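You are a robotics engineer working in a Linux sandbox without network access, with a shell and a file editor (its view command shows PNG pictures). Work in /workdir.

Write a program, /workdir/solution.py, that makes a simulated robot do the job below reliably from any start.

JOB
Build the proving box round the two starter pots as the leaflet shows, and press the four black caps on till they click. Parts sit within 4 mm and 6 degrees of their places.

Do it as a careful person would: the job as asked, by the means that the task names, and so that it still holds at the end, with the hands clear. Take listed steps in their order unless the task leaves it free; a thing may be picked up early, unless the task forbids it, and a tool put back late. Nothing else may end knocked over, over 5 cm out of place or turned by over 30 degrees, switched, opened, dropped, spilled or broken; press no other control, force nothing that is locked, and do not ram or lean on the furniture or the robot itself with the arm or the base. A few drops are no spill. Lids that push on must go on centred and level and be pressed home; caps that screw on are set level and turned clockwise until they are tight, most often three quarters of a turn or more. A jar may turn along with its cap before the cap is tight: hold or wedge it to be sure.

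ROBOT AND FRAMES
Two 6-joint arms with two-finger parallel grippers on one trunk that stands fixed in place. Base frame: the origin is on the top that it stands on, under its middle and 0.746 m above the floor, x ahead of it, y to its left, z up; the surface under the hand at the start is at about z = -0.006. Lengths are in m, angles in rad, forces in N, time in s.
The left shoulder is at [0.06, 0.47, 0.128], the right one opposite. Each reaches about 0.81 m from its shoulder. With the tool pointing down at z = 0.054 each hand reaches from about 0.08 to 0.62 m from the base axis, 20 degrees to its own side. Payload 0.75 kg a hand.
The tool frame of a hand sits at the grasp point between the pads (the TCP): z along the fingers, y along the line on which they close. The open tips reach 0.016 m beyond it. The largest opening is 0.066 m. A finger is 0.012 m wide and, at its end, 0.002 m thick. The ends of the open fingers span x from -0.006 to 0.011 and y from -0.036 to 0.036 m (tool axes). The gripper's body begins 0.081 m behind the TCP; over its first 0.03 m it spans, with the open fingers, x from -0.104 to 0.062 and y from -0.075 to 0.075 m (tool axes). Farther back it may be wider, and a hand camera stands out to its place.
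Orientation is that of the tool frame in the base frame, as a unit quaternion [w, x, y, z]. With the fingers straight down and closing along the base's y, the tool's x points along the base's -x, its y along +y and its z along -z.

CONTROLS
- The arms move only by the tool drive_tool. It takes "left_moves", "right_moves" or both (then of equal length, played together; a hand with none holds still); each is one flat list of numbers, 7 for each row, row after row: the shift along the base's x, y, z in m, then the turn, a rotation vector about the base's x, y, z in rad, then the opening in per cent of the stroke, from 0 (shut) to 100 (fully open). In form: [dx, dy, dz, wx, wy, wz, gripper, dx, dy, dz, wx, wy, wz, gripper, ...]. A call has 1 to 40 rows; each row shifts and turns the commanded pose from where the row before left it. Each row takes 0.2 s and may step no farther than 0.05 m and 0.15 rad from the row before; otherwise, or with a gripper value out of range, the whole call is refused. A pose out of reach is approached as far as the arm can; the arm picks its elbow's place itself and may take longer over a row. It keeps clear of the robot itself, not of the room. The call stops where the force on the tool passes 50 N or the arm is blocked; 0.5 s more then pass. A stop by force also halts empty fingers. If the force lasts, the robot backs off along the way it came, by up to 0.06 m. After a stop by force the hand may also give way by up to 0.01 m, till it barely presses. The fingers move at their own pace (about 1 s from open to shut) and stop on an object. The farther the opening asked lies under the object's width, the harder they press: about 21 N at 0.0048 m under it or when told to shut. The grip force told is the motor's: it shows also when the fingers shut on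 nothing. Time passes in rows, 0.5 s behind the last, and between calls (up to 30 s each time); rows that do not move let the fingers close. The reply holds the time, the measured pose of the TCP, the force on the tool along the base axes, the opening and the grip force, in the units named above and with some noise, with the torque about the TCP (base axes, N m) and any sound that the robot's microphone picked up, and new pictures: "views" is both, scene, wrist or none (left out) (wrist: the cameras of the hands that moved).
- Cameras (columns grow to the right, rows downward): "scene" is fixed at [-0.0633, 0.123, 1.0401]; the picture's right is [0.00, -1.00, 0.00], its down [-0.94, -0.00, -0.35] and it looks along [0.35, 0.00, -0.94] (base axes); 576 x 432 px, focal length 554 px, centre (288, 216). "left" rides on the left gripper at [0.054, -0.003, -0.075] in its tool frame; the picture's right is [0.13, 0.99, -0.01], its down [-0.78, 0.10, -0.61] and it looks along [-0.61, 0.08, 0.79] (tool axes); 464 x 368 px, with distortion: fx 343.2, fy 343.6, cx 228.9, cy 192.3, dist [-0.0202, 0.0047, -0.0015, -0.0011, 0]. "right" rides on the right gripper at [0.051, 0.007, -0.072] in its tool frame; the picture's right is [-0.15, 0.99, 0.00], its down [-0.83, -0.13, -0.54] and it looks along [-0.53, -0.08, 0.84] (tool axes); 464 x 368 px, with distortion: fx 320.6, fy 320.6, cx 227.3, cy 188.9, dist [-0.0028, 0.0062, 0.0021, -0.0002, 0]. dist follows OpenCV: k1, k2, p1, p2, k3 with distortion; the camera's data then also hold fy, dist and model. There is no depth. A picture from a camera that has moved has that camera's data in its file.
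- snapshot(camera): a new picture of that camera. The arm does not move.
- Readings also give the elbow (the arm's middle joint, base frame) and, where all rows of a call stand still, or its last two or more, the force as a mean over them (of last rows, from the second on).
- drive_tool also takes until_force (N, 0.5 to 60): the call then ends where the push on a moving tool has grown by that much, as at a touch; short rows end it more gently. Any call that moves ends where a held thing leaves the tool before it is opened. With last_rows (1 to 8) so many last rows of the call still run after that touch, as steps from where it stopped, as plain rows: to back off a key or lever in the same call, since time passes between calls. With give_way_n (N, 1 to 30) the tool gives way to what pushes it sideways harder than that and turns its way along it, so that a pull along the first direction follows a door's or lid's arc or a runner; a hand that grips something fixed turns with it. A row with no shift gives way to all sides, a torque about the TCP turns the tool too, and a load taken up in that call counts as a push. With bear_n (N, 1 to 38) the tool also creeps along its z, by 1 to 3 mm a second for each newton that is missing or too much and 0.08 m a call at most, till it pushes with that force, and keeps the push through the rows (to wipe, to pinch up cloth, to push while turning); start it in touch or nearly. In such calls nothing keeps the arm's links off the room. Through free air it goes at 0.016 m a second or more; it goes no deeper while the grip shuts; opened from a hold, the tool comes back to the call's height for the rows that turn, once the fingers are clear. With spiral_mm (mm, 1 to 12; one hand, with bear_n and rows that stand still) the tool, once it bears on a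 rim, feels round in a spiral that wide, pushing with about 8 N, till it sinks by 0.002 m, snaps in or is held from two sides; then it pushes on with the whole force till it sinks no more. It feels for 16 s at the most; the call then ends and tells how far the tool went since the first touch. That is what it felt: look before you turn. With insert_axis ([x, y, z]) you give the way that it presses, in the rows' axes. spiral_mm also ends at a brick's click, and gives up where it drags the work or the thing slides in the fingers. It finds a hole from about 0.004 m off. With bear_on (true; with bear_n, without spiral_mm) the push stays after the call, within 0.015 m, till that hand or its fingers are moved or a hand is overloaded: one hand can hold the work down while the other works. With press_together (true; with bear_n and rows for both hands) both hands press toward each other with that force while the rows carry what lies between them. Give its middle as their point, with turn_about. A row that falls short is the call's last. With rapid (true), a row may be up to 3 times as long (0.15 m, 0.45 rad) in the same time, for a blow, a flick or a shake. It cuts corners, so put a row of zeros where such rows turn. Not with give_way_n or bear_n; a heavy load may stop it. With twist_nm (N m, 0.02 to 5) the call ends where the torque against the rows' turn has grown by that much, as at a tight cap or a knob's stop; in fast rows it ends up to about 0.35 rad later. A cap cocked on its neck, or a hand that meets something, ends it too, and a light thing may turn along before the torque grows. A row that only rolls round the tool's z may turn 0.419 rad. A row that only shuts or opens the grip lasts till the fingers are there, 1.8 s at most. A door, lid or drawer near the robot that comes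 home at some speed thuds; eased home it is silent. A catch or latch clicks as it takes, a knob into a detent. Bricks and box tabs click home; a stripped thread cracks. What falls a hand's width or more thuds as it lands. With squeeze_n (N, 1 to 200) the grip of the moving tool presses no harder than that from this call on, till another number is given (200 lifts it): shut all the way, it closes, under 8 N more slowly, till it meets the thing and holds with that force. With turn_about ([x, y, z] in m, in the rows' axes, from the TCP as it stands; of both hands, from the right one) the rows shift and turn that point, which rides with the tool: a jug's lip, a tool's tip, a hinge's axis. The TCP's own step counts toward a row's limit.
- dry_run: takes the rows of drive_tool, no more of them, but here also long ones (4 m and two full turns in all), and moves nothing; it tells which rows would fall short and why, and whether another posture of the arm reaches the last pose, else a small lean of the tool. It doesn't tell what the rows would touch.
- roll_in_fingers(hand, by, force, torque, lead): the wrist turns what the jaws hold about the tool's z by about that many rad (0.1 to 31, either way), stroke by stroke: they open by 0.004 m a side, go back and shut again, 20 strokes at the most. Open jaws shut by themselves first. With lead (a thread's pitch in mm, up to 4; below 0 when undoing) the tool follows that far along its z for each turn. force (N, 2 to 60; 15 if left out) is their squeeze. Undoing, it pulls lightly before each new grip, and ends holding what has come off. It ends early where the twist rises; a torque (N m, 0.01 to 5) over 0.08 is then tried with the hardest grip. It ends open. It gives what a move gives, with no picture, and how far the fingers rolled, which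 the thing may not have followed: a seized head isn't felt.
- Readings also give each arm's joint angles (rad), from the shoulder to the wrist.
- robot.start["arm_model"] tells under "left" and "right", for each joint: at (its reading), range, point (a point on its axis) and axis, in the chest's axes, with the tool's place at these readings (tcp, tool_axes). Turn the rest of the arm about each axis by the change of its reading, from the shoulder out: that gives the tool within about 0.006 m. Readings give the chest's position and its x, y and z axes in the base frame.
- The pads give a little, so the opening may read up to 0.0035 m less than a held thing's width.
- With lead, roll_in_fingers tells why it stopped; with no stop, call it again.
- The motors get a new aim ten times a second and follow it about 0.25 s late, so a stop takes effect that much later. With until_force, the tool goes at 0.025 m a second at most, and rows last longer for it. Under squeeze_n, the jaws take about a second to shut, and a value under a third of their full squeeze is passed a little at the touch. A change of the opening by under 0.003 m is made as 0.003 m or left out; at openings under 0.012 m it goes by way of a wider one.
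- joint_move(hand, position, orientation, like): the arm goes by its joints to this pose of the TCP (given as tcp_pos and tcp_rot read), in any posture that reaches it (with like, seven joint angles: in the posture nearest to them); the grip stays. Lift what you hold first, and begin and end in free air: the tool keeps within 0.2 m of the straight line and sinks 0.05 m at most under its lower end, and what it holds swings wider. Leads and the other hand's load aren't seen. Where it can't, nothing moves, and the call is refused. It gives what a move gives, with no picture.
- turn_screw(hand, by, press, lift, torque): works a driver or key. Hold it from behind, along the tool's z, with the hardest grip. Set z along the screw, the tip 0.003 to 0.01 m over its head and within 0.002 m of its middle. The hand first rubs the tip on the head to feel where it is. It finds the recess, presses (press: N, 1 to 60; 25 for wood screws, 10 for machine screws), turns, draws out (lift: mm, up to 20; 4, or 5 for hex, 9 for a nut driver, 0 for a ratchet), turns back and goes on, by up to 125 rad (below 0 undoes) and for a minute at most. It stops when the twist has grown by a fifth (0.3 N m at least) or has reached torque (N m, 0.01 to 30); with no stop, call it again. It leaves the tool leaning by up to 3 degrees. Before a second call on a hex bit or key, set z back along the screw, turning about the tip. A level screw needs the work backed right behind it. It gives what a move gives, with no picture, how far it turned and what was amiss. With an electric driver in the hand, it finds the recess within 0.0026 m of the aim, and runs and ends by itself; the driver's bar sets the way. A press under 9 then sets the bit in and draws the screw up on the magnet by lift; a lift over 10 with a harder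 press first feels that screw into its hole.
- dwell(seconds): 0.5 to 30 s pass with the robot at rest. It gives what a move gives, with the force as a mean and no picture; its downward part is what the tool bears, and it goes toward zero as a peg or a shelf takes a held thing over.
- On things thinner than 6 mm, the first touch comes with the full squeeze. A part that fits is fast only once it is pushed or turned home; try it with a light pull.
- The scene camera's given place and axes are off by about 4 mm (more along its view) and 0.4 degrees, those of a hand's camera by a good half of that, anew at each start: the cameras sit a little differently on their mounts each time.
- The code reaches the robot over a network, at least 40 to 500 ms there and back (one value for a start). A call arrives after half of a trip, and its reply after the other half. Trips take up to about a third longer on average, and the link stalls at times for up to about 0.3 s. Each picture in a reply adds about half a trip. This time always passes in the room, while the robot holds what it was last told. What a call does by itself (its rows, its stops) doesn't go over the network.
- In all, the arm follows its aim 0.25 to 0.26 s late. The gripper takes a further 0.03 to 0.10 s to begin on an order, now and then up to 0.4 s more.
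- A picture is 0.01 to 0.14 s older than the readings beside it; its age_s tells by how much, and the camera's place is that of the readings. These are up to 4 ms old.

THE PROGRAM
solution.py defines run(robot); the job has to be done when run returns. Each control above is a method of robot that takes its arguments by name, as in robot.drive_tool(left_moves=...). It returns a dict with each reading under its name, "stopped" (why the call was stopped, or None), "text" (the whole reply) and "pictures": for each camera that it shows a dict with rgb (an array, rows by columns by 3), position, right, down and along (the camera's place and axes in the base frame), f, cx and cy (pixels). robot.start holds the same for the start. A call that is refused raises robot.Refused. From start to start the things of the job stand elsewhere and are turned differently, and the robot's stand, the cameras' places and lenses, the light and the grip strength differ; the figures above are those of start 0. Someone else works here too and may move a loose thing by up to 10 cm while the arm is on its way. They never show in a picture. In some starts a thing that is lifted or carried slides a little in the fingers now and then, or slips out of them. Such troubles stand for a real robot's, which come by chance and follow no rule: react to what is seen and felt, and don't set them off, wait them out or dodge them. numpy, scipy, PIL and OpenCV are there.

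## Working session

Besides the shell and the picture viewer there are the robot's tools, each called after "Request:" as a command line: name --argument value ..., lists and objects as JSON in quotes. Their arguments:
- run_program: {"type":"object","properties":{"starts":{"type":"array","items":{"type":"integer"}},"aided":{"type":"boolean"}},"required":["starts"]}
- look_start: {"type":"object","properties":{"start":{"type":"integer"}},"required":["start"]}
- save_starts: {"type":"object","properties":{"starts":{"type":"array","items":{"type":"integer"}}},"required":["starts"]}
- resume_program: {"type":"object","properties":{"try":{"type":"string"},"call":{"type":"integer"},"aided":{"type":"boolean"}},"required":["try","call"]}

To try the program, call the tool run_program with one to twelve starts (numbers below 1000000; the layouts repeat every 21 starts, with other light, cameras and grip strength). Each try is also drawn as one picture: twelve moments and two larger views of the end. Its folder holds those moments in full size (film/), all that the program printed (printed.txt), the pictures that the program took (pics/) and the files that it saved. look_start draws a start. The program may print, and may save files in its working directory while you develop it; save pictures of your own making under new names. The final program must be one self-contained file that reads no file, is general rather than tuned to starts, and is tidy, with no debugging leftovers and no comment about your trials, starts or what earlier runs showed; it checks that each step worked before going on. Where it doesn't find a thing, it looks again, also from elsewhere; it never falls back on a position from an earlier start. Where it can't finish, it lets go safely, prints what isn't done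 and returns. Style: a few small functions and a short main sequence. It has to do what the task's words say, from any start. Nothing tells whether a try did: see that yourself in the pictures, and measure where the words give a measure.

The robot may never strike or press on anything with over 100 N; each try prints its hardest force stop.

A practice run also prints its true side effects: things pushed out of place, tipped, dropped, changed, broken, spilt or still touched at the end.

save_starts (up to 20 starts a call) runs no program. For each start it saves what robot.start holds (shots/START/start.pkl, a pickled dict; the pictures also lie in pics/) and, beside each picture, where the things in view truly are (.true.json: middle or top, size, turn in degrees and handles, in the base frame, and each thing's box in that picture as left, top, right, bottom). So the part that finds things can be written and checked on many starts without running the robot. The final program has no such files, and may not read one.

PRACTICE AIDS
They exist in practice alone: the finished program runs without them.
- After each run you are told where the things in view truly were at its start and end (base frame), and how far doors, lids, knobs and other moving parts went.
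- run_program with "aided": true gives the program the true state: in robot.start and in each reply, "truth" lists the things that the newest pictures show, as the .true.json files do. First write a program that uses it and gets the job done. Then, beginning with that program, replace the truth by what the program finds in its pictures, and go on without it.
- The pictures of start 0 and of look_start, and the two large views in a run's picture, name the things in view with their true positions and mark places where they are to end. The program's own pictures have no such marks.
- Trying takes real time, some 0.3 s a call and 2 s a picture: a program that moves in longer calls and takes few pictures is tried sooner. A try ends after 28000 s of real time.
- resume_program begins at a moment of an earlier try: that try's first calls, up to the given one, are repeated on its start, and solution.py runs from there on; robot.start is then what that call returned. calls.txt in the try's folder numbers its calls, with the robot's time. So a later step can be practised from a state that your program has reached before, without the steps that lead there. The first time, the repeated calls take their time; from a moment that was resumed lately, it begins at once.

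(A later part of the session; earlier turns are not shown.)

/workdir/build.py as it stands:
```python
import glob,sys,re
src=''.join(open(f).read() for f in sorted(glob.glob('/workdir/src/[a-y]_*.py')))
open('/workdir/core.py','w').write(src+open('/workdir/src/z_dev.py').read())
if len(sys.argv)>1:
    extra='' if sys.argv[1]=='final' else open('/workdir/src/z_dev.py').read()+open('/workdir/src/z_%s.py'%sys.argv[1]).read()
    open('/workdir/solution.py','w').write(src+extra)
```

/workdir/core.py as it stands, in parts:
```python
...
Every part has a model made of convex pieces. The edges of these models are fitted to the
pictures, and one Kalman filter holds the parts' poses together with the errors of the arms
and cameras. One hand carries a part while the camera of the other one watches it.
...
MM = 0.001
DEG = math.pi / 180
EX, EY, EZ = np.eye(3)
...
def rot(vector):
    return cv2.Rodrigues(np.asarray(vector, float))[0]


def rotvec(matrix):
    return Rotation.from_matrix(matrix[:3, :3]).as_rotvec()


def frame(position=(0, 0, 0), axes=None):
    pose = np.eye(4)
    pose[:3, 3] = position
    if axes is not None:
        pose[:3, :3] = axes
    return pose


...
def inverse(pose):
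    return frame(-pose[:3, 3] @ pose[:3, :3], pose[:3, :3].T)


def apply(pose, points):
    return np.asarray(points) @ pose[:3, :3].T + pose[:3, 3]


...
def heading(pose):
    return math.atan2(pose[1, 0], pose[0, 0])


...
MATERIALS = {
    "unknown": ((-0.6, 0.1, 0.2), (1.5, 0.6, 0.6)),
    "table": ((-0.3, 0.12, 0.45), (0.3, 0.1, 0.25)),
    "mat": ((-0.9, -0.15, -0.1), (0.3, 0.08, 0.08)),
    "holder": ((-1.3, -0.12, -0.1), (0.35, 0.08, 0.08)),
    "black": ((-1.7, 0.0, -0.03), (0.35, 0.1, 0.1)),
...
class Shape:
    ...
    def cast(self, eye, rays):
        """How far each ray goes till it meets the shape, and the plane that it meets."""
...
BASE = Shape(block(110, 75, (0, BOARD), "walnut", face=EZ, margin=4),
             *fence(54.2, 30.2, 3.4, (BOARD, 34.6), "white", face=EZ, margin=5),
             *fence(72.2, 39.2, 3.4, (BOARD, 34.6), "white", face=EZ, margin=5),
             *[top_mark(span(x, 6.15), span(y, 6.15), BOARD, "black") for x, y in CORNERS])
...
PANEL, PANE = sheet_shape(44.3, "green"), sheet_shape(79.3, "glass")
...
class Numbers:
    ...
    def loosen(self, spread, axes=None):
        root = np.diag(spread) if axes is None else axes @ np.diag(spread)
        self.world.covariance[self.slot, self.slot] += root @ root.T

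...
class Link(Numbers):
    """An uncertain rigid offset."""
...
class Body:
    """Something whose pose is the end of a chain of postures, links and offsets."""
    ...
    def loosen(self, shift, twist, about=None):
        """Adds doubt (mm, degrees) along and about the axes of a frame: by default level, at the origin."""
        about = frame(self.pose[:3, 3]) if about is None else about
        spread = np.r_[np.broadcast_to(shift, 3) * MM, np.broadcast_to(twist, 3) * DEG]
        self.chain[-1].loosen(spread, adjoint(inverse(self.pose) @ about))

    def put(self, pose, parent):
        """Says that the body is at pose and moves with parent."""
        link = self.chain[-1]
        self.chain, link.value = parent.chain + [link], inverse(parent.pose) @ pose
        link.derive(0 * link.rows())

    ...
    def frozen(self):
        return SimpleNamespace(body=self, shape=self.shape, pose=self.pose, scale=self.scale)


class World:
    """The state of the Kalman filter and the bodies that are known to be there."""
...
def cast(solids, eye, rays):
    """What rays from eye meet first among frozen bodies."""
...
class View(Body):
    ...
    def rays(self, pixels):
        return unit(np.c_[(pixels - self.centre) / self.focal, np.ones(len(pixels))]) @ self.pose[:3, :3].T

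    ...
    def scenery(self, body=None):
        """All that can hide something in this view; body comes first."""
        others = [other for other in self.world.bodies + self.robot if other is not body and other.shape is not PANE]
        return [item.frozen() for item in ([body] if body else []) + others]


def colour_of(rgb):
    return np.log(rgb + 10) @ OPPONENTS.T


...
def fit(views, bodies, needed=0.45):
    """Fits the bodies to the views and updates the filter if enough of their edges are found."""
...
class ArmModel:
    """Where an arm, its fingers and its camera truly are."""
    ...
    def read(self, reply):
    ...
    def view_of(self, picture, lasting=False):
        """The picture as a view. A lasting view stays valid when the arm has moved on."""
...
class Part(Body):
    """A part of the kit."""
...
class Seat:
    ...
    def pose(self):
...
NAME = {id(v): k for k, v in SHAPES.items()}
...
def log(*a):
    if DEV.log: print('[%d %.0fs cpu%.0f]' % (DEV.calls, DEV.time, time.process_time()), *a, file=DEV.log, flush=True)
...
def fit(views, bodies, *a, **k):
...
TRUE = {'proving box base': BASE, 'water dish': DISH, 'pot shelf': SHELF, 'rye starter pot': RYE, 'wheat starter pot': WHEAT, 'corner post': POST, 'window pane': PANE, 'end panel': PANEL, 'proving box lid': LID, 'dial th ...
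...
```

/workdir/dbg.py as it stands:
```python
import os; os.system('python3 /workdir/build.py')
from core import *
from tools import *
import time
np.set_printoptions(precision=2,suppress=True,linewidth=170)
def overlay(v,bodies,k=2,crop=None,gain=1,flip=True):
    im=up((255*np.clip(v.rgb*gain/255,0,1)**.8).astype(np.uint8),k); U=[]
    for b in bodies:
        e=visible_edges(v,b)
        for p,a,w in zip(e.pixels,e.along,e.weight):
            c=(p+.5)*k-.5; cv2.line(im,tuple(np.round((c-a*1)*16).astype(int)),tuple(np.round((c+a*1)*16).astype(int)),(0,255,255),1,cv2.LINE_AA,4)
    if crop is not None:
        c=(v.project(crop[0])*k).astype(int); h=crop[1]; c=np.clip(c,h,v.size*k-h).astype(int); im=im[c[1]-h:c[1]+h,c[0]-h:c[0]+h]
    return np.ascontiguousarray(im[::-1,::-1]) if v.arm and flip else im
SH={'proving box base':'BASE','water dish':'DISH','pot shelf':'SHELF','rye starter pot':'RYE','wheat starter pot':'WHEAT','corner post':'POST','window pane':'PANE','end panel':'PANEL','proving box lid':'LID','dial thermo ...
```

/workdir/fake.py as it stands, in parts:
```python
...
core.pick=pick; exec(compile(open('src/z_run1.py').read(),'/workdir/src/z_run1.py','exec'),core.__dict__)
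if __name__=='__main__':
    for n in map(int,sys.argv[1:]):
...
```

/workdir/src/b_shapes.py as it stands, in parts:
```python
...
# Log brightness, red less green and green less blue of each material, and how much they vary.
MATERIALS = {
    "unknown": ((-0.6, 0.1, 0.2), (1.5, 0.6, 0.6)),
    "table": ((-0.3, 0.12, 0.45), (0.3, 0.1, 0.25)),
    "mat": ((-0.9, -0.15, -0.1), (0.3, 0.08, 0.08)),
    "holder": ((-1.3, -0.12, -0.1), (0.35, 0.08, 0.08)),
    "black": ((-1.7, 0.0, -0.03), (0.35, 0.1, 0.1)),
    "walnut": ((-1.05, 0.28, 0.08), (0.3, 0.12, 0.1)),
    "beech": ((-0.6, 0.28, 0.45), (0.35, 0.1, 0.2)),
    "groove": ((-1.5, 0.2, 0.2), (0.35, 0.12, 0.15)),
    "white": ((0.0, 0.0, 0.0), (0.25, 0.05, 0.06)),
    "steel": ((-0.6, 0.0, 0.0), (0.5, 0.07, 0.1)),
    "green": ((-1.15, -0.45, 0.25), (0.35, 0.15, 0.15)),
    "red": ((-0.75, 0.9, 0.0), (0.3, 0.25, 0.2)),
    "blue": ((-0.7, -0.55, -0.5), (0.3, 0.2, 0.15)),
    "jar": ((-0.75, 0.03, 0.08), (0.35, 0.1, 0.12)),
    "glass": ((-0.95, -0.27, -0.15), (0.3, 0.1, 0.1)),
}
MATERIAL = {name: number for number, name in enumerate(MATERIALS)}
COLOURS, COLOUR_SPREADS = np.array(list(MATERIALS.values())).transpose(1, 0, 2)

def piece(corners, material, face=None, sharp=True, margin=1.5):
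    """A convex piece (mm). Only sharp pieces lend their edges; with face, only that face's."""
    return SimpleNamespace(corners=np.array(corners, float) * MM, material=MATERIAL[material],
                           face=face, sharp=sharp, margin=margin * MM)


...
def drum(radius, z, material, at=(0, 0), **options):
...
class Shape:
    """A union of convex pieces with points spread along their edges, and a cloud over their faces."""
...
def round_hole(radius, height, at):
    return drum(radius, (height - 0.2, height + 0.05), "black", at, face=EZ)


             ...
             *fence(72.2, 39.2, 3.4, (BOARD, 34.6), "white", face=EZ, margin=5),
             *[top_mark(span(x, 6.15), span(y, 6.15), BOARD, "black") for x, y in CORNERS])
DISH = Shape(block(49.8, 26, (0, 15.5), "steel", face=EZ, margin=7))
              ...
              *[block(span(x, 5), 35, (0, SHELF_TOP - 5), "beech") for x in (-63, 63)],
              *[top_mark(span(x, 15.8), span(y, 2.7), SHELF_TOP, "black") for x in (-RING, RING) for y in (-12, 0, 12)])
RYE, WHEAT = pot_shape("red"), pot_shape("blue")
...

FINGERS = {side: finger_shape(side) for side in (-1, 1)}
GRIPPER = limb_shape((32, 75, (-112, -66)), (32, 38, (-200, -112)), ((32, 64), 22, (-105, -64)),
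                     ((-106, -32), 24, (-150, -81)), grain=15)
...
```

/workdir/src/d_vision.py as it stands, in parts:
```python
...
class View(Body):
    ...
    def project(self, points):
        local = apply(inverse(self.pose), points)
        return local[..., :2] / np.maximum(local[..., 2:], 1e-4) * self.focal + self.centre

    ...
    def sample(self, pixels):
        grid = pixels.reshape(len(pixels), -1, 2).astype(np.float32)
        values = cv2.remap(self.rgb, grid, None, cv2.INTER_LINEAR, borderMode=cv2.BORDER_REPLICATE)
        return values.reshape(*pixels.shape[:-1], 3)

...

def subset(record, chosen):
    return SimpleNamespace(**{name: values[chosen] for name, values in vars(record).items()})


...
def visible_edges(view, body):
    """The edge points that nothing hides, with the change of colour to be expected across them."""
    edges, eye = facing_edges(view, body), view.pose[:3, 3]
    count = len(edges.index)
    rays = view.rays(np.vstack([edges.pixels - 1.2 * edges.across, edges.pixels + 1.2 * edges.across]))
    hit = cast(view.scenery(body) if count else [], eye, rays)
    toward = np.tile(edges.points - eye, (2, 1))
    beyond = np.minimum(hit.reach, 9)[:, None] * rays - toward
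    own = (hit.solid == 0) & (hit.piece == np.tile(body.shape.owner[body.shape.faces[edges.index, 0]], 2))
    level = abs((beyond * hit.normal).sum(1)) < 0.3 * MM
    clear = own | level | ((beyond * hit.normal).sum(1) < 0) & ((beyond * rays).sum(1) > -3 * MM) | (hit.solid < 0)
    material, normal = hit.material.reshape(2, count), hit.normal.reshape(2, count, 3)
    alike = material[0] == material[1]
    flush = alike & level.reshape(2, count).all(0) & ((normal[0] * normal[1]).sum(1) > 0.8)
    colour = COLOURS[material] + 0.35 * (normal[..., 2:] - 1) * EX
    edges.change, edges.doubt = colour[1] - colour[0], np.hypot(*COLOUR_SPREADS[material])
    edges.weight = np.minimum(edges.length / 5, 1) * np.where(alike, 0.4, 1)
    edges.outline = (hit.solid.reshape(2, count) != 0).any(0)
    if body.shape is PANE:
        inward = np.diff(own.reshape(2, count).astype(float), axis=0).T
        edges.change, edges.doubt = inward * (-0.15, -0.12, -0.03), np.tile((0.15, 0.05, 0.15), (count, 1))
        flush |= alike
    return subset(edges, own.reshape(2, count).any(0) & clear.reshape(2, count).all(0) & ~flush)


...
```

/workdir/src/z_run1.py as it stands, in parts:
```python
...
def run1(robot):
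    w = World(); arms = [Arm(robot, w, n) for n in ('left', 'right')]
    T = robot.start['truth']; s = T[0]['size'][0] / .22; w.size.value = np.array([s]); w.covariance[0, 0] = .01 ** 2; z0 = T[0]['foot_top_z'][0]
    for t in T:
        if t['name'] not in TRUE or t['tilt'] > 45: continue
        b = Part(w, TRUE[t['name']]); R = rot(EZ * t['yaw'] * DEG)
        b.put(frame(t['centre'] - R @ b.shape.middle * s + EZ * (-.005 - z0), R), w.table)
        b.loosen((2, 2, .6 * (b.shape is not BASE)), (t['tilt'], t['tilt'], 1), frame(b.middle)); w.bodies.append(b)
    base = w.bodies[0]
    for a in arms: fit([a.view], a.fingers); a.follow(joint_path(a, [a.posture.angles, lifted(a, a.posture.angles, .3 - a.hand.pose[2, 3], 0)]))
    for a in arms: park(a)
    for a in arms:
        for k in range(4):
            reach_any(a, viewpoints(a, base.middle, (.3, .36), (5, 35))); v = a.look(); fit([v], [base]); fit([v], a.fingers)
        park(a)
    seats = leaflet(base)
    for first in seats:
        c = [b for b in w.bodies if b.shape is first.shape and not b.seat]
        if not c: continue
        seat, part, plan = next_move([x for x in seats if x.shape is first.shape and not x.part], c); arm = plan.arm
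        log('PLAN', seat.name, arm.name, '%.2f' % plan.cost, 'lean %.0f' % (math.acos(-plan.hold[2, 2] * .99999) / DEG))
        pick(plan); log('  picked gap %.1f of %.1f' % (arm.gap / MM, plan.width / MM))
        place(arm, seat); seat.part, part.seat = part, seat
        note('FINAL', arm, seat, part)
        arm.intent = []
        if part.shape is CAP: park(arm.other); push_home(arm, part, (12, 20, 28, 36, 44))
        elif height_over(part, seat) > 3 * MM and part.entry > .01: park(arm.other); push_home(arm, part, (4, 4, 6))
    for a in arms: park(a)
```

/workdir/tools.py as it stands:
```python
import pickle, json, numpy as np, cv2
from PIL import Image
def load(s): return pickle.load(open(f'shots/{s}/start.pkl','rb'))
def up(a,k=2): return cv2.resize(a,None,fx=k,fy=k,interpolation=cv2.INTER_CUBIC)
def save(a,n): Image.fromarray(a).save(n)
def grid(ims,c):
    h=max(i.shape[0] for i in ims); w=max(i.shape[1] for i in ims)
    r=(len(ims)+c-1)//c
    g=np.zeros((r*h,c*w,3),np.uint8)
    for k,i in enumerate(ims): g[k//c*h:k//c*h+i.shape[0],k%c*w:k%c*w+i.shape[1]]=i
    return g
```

View /tmp/o.png

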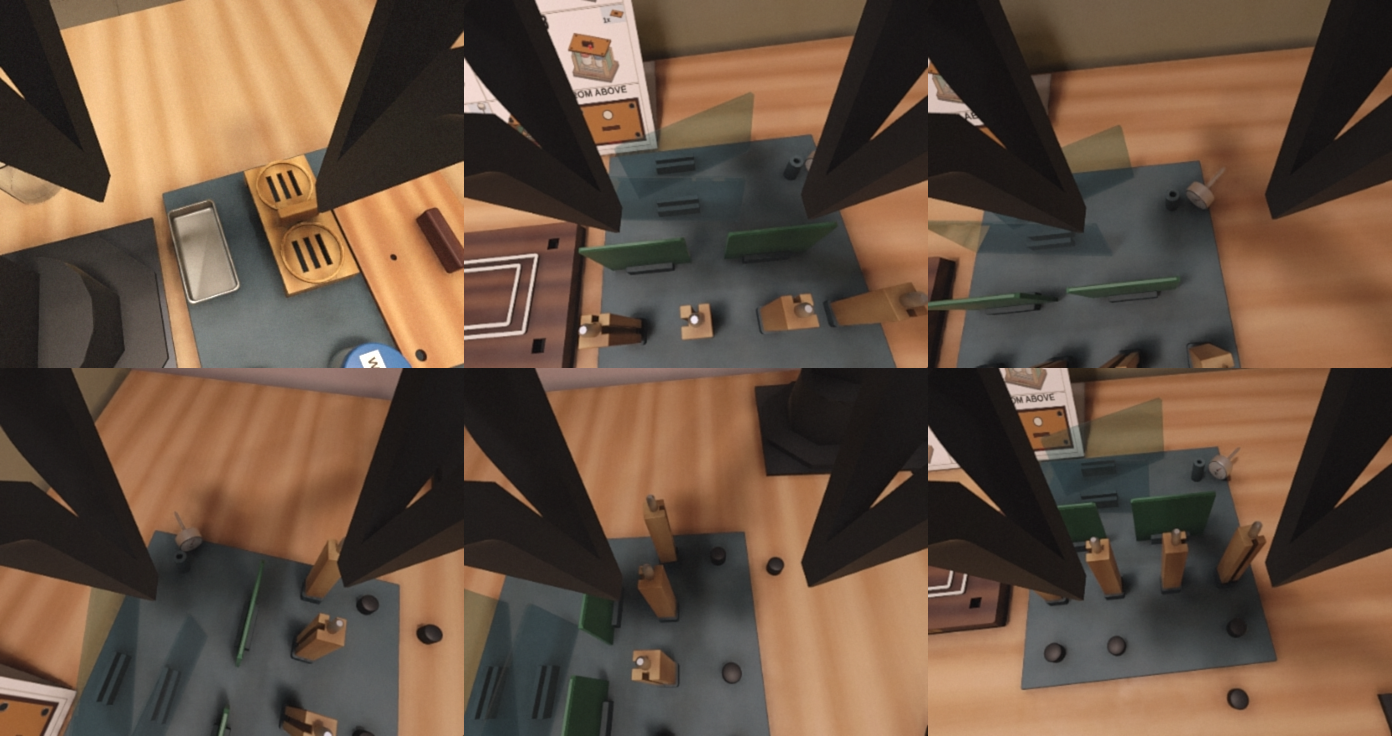

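```bash
cd /workdir && cat > sv.py <<'EOF'
from dbg import *
import core,sys
def views_of(n):
    L=pickle.load(open(f'runs/006_start{n}/log.pkl','rb')); w=World(); A={k:ArmModel(w,k,L[0]) for k in('left','right')}; V=[]
    for r in L:
        for a in A.values(): a.read(r)
        for k,p in r['pictures'].items():
            if k in A:
                v=A[k].view_of(p,True); v.tag=r.get('tag'); V.append(v)
                if r is L[0]: fit([v],v.robot[-2:])
    return w,V,L[0]['truth']
def build(n):
    w,V,T=views_of(n); s=T[0]['size'][0]/.22; w.size.value=np.array([s]); w.covariance[0,0]=.003**2; z0=T[0]['foot_top_z'][0]
    for t in T:
        if t['name'] not in TRUE or 45<t['tilt']<170: continue
        b=Part(w,TRUE[t['name']]); R=rot(EZ*t['yaw']*DEG); tilt=t['tilt']
        if tilt>170: R=R@rot(EX*np.pi); tilt=0
        b.put(frame(t['centre']-R@b.shape.middle*s+EZ*(-.005-z0),R),w.table); b.loosen((1.5,1.5,.6*(b.shape is not BASE)),(tilt,tilt,1),frame(b.middle)); w.bodies.append(b)
    for v in sorted(V,key=lambda v:v.tag!='cal'): fit([v],w.bodies[:1],.6)
    for b in w.bodies: b.r=fit(V,[b],.3)
    return w,V,T
STARTS=(1,2,3,4,5,7,8,11,13,14)
if __name__=='__main__':
    out={}
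    for n in STARTS:
        w,V,T=build(n)
        for v in V:
            px=np.mgrid[4:460:3,4:364:3].reshape(2,-1).T.astype(float); rays=v.rays(px); sol=v.scenery(); h=cast(sol,v.pose[:3,3],rays); c=colour_of(cv2.blur(v.rgb,(3,3)))[px[:,1].astype(int),px[:,0].astype(int)]
            hp=cast([b.frozen() for b in w.bodies if b.shape is PANE],v.pose[:3,3],rays); pane=hp.reach<h.reach
            g=v.pose[:3,3]+rays*(v.pose[2,3]/np.maximum(-rays[:,2],.01))[:,None]; uv=apply(inverse(w.bodies[0].pose),g)/w.scale/MM
            key=np.array([NAME[id(s.shape)] for s in sol]+['-'])[h.solid].astype(object)+':'+np.array(list(MATERIALS))[h.material]+np.where(h.normal[:,2]>.5,'^','|')
            free=h.solid<0; mat=free&(abs(abs(uv[:,0])-270)<100)&(abs(uv[:,1]-20)<130); tab=free&((abs(uv[:,0])>450)&(abs(uv[:,1])<150)|(abs(uv[:,0])<110)&(abs(uv[:,1]+150)<50))
            key[free]='x'; key[mat]='mat'; key[tab]='table'; key[pane]+='+pane'
            for k in set(key): out.setdefault((n,v.arm.name),{}).setdefault(k,[]).append(c[key==k])
    pickle.dump({a:{k:np.vstack(x) for k,x in d.items()} for a,d in out.items()},open('colours.pkl','wb'))
EOF
time python3 sv.py; python3 - <<'EOF'
import pickle,numpy as np
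np.set_printoptions(precision=2,suppress=True,linewidth=170)
C=pickle.load(open('/workdir/colours.pkl','rb'))
med=lambda x:np.median(x,0); mad=lambda x:1.48*np.median(abs(x-med(x)),0)
for a,d in C.items(): print(a[0],a[1][0],'mat',med(d['mat']),'table-mat',med(d['table'])-med(d['mat']),'base-mat',med(d['BASE:walnut^'])-med(d['mat']))
keys=sorted({k for d in C.values() for k in d if 'pane' not in k or k.startswith(('mat','table'))})
for k in keys:
    X=np.array([med(d[k])-med(d['mat']) for d in C.values() if len(d.get(k,[]))>15]); Y=np.array([mad(d[k]) for d in C.values() if len(d.get(k,[]))>15]); Z=np.array([med(d[k]) for d in C.values() if len(d.get(k,[]))>15])
    if len(X)>2 and k[0] not in 'Lx' or k.startswith('LID'): print(k.ljust(20),len(X),med(X),'sd',X.std(0),'within',med(Y),'raw sd',Z.std(0))
EOF
```

```text
1 r mat [ 4.47 -0.06  0.08] table-mat [0.33 0.18 0.44] base-mat [-0.04  0.42  0.29]
1 l mat [4.56 0.03 0.04] table-mat [0.55 0.17 0.39] base-mat [-0.24  0.47  0.28]
2 r mat [ 4.43 -0.05  0.01] table-mat [0.29 0.27 0.53] base-mat [0.01 0.37 0.1 ]
2 l mat [ 4.44 -0.13 -0.  ] table-mat [0.33 0.25 0.53] base-mat [-0.04  0.43  0.14]
3 r mat [ 4.48 -0.1   0.05] table-mat [0.37 0.33 0.25] base-mat [0.   0.39 0.18]
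3 l mat [ 4.64 -0.1   0.02] table-mat [0.57 0.27 0.34] base-mat [-0.28  0.39  0.28]
4 r mat [ 4.47 -0.02  0.  ] table-mat [0.37 0.36 0.32] base-mat [-0.04  0.39  0.13]
4 l mat [ 4.63 -0.05  0.03] table-mat [0.56 0.28 0.31] base-mat [-0.22  0.36  0.14]
5 r mat [4.46 0.01 0.  ] table-mat [0.33 0.23 0.49] base-mat [-0.19  0.36  0.16]
5 l mat [ 4.69 -0.12  0.07] table-mat [0.5  0.22 0.43] base-mat [-0.43  0.42  0.11]
7 r mat [ 4.61 -0.13  0.09] table-mat [0.13 0.31 0.44] base-mat [-0.21  0.43  0.13]
7 l mat [ 4.64 -0.04  0.09] table-mat [0.23 0.21 0.33] base-mat [-0.14  0.37  0.14]
8 r mat [ 4.54 -0.12 -0.01] table-mat [0.39 0.28 0.15] base-mat [-0.19  0.39  0.18]
8 l mat [ 4.56 -0.09  0.06] table-mat [0.46 0.27 0.12] base-mat [-0.34  0.49  0.17]
11 r mat [ 4.48  0.02 -0.01] table-mat [0.47 0.29 0.43] base-mat [0.01 0.39 0.25]
11 l mat [ 4.53 -0.01  0.08] table-mat [0.67 0.24 0.28] base-mat [-0.15  0.4   0.13]
13 r mat [ 4.59 -0.06  0.02] table-mat [0.31 0.27 0.4 ] base-mat [-0.24  0.38  0.23]
13 l mat [ 4.6  -0.08  0.03] table-mat [0.38 0.26 0.34] base-mat [-0.32  0.45  0.22]
14 r mat [ 4.55 -0.07  0.09] table-mat [0.07 0.31 0.46] base-mat [-0.03  0.39  0.31]
14 l mat [ 4.59 -0.08  0.02] table-mat [0.34 0.26 0.37] base-mat [-0.28  0.43  0.28]
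BASE:black^          20 [-0.96  0.26  0.07] sd [0.12 0.03 0.03] within [0.3  0.13 0.07] raw sd [0.12 0.05 0.05]
BASE:walnut^         20 [-0.19  0.39  0.18] sd [0.13 0.04 0.07] within [0.24 0.06 0.05] raw sd [0.08 0.05 0.07]
BASE:walnut|         20 [-0.66  0.35  0.19] sd [0.09 0.04 0.07] within [0.26 0.08 0.08] raw sd [0.12 0.06 0.08]
BASE:white^          20 [0.55 0.15 0.09] sd [0.13 0.02 0.03] within [0.17 0.02 0.02] raw sd [0.09 0.04 0.04]
BASE:white|          20 [0.   0.21 0.13] sd [0.12 0.02 0.04] within [0.27 0.05 0.03] raw sd [0.11 0.05 0.06]
CAP:black^           18 [-0.38  0.13  0.03] sd [0.15 0.01 0.02] within [0.18 0.02 0.01] raw sd [0.1  0.05 0.03]
CAP:black|           16 [-0.88  0.07  0.01] sd [0.1  0.02 0.01] within [0.16 0.05 0.02] raw sd [0.09 0.05 0.03]
DISH:steel^          19 [0.19 0.15 0.08] sd [0.14 0.02 0.03] within [0.2  0.02 0.02] raw sd [0.17 0.05 0.04]
DISH:steel|          18 [-0.21  0.13  0.08] sd [0.17 0.07 0.06] within [0.23 0.09 0.07] raw sd [0.18 0.09 0.06]
F-1:black|           20 [-0.9   0.16  0.05] sd [0.08 0.02 0.02] within [0.14 0.04 0.04] raw sd [0.07 0.04 0.03]
F1:black|            20 [-0.93  0.16  0.06] sd [0.07 0.02 0.02] within [0.12 0.03 0.04] raw sd [0.05 0.04 0.03]
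LID:beech^           20 [0.34 0.38 0.41] sd [0.1  0.05 0.08] within [0.14 0.05 0.03] raw sd [0.1  0.06 0.07]
LID:beech|           20 [-0.37  0.37  0.32] sd [0.08 0.06 0.07] within [0.25 0.05 0.08] raw sd [0.11 0.07 0.07]
LID:black^           17 [-0.42  0.41  0.39] sd [0.13 0.07 0.1 ] within [0.33 0.1  0.11] raw sd [0.11 0.08 0.1 ]
LID:black|           0 nan sd nan within nan raw sd nan
LID:walnut^          19 [-0.3   0.47  0.19] sd [0.11 0.06 0.08] within [0.12 0.03 0.06] raw sd [0.11 0.07 0.08]
LID:walnut|          20 [-0.66  0.5   0.22] sd [0.13 0.07 0.08] within [0.12 0.03 0.07] raw sd [0.1  0.07 0.09]
PANEL:green^         19 [ 0.06 -0.16  0.18] sd [0.06 0.07 0.04] within [0.2  0.05 0.04] raw sd [0.06 0.08 0.05]
PANEL:green|         20 [-0.49 -0.16  0.21] sd [0.08 0.04 0.03] within [0.16 0.06 0.04] raw sd [0.09 0.06 0.04]
POST:beech^          16 [0.19 0.36 0.37] sd [0.1  0.05 0.11] within [0.22 0.05 0.05] raw sd [0.11 0.05 0.12]
POST:beech|          20 [-0.16  0.42  0.41] sd [0.09 0.05 0.13] within [0.17 0.05 0.07] raw sd [0.11 0.05 0.14]
POST:groove^         10 [-0.36  0.35  0.27] sd [0.12 0.04 0.1 ] within [0.41 0.11 0.13] raw sd [0.13 0.05 0.11]
POST:groove|         19 [-0.63  0.39  0.31] sd [0.19 0.06 0.12] within [0.21 0.05 0.08] raw sd [0.22 0.06 0.13]
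POST:steel^          10 [0.45 0.15 0.09] sd [0.17 0.04 0.03] within [0.37 0.06 0.07] raw sd [0.16 0.04 0.05]
POST:steel|          17 [-0.02  0.3   0.26] sd [0.08 0.04 0.09] within [0.16 0.07 0.08] raw sd [0.1  0.05 0.1 ]
RYE:jar|             17 [-0.43  0.27  0.15] sd [0.09 0.06 0.07] within [0.13 0.08 0.1 ] raw sd [0.1  0.08 0.07]
RYE:red^             19 [0.1  1.02 0.09] sd [0.16 0.16 0.24] within [0.1  0.11 0.03] raw sd [0.18 0.17 0.23]
RYE:red|             17 [-0.41  1.11  0.1 ] sd [0.12 0.14 0.27] within [0.12 0.1  0.05] raw sd [0.13 0.14 0.26]
RYE:white^           17 [0.67 0.14 0.09] sd [0.11 0.02 0.03] within [0.15 0.04 0.02] raw sd [0.13 0.06 0.04]
SHELF:beech^         19 [0.1  0.38 0.46] sd [0.16 0.04 0.12] within [0.2  0.05 0.06] raw sd [0.17 0.05 0.13]
SHELF:beech|         19 [-0.49  0.41  0.39] sd [0.17 0.07 0.11] within [0.18 0.1  0.09] raw sd [0.18 0.06 0.12]
SHELF:black^         17 [-0.6   0.35  0.35] sd [0.14 0.07 0.12] within [0.34 0.09 0.12] raw sd [0.15 0.08 0.12]
WHEAT:blue^          20 [ 0.18 -0.27 -0.32] sd [0.1  0.07 0.05] within [0.1  0.12 0.06] raw sd [0.14 0.09 0.07]
WHEAT:blue|          20 [-0.42 -0.16 -0.26] sd [0.11 0.04 0.03] within [0.15 0.1  0.08] raw sd [0.13 0.06 0.06]
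WHEAT:jar|           20 [-0.14  0.17  0.16] sd [0.09 0.05 0.06] within [0.15 0.05 0.07] raw sd [0.11 0.08 0.07]
WHEAT:white^         20 [0.74 0.1  0.07] sd [0.08 0.02 0.02] within [0.14 0.03 0.06] raw sd [0.11 0.04 0.04]
mat                  20 [0. 0. 0.] sd [0. 0. 0.] within [0.19 0.02 0.01] raw sd [0.07 0.05 0.03]
mat+pane             20 [-0.22 -0.09 -0.01] sd [0.06 0.01 0.01] within [0.1  0.03 0.01] raw sd [0.06 0.05 0.04]
table                20 [0.37 0.27 0.38] sd [0.14 0.05 0.11] within [0.16 0.04 0.05] raw sd [0.17 0.06 0.11]
table+pane           4 [0.18 0.24 0.3 ] sd [0.04 0.01 0.08] within [0.1  0.02 0.04] raw sd [0.04 0.03 0.05]
real	0m35.818s
user	0m35.341s
sys	0m0.403s
numpy/_core/fromnumeric.py:3860: RuntimeWarning: Mean of empty slice.
  return _methods._mean(a, axis=axis, dtype=dtype,
numpy/_core/_methods.py:144: RuntimeWarning: invalid value encountered in scalar divide
  ret = ret.dtype.type(ret / rcount)
numpy/_core/_methods.py:222: RuntimeWarning: Degrees of freedom <= 0 for slice
  ret = _var(a, axis=axis, dtype=dtype, out=out, ddof=ddof,
numpy/_core/_methods.py:180: RuntimeWarning: invalid value encountered in divide
  arrmean = um.true_divide(arrmean, div, out=arrmean,
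numpy/_core/_methods.py:214: RuntimeWarning: invalid value encountered in scalar divide
  ret = ret.dtype.type(ret / rcount)
```

```bash
cd /workdir && python3 - <<'EOF'
import json,glob,pickle,collections
D=collections.defaultdict(dict)
known='proving box base|water dish|pot shelf|rye starter pot|wheat starter pot|corner post|window pane|end panel|proving box lid'.split('|')
def add(n,T):
    for t in T:
        if t['name'] not in known and 'size' in t: D[t['name']][(n,tuple(t['centre']))]=t
for f in glob.glob('shots/*/pics/*.true.json'): add(int(f.split('/')[1]),json.load(open(f))['things'])
for f in glob.glob('runs/006*/log.pkl'):
    for r in pickle.load(open(f,'rb')): add(int(f.split('start')[1].split('/')[0]),r.get('truth',[]))
for k,v in D.items():
    t=list(v.values())
    if k in('post cap','dial thermometer'): print(k,collections.Counter(x['tilt'] for x in t))
    else: print(k,len(v),t[0]['size'],max(x['foot_top_z'][1] for x in t),[(n,c[:2]) for n,c in list(v)[:4]])
EOF
```

```text
dial thermometer Counter({92: 24, 180: 5})
post cap Counter({0: 37})
pane board 2 [0.262, 0.299, 0.041] 0.041 [(45, (0.312, -0.119)), (13, (0.422, -0.402))]
proving box leaflet 1 [0.42, 0.193, 0.265] 0.257 [(8, (0.607, -0.033))]
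furniture polish can 1 [0.057, 0.057, 0.216] 0.209 [(13, (0.136, -0.23))]
```

```bash
cd /workdir
python3 - <<'EOF'
p='/workdir/src/b_shapes.py'; s=open(p).read()
i=s.index('MATERIALS = {'); j=s.index('MATERIAL = {')
s=s[:i]+'''MATERIALS = {
    "unknown": ((-0.6, 0.05, 0.1), (1.5, 0.6, 0.6)),
    "table": ((-0.33, 0.14, 0.3), (0.22, 0.07, 0.13)),
    "mat": ((-0.7, -0.13, -0.075), (0.2, 0.035, 0.03)),
    "holder": ((-0.9, -0.13, -0.075), (0.25, 0.04, 0.035)),
    "black": ((-1.15, -0.01, -0.04), (0.25, 0.05, 0.04)),
    "hole": ((-1.5, 0.18, 0.15), (0.35, 0.13, 0.17)),
    "walnut": ((-0.93, 0.3, 0.11), (0.25, 0.09, 0.09)),
    "beech": ((-0.48, 0.26, 0.34), (0.24, 0.08, 0.14)),
    "groove": ((-1.1, 0.25, 0.22), (0.3, 0.1, 0.14)),
    "white": ((-0.05, 0.01, 0.01), (0.2, 0.04, 0.05)),
    "steel": ((-0.45, 0.04, 0.04), (0.3, 0.07, 0.08)),
    "green": ((-0.72, -0.29, 0.13), (0.2, 0.08, 0.06)),
    "red": ((-0.62, 0.92, 0.02), (0.2, 0.2, 0.26)),
    "blue": ((-0.58, -0.36, -0.37), (0.18, 0.14, 0.09)),
    "jar": ((-0.55, 0.09, 0.08), (0.25, 0.1, 0.1)),
    "glass": ((-0.47, -0.22, -0.085), (0.18, 0.035, 0.03)),
}
'''+s[j:]
s=s.replace('"black", at, face=EZ','"hole", at, face=EZ').replace('BOARD, "black")','BOARD, "hole")').replace('SHELF_TOP, "black")','SHELF_TOP, "hole")')
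s=s.replace('''
FINGERS = ''','''
TUBE = Shape(drum(7, (0, 31), "holder"), round_hole(3, 31, (0, 0)))
LEAFLET = Shape(piece([(x, y + back, z) for x in (-210, 210) for y, z in ((0, 2), (135, 265)) for back in (0, 2)],
                      "white", margin=5), grain=8)

FINGERS = ''')
open(p,'w').write(s)
p='/workdir/src/d_vision.py'; s=open(p).read()
s=s.replace("    colour = COLOURS[material] + 0.35 * (normal[..., 2:] - 1) * EX\n","    colour = shaded(material, normal)\n")
s=s.replace('''def subset(record''','''def shaded(material, normal):
    """The colour of a material on a face that looks this way."""
    return COLOURS[material] + 0.45 * (np.maximum(normal[..., 2:], 0) - 1) * EX


def subset(record''')
s=s.replace("inward * (-0.15, -0.12, -0.03), np.tile((0.15, 0.05, 0.15), (count, 1))","inward * (-0.2, -0.09, -0.02), np.tile((0.15, 0.05, 0.15), (count, 1))")
open(p,'w').write(s)
EOF
python3 - <<'EOF'
from sv import *
w,V,T=build(8); print(w.scale, w.bodies[0].pose[:3,3], heading(w.bodies[0].pose)/DEG)
base=w.bodies[0]; print(apply(inverse(base.pose),[.607,-.033,0]))
def ortho(v,z,u0,u1,v0,v1,k):
    g=np.stack(np.meshgrid(np.arange(u0,u1,1/k),np.arange(v1,v0,-1/k),[z]),-1)[:,:,0]*MM*w.scale
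    return np.clip(v.sample(v.project(apply(base.pose,g)))*1.6,0,255).astype(np.uint8)
L=Body(w,[Link(w)],LEAFLET); L.put(base.pose@frame((0,.145,0)),w.table); L.loosen((8,15,1),(3,.2,1)); 
S=[v for v in V if len(visible_edges(v,L).index)>8]; print(len(S),fit(S,[L],.2)); d=inverse(base.pose)@L.pose; print(d[:3,3]/MM,rotvec(d)/DEG)
save(grid([overlay(v,[L],1) for v in S[:6]],3),'/tmp/o.png')
EOF
```

```text
0.9371530389176482 [ 0.33 -0.1  -0.01] -77.48883155835023
[-0.    0.28  0.01]
15 namespace(good=np.True_, support=np.float64(0.6813962234670882), amount=np.float64(361.40359739960934), surprise=np.float64(8.556628211828274))
[  1.2  188.35  -0.59] [-0.66 -0.44  0.61]
```

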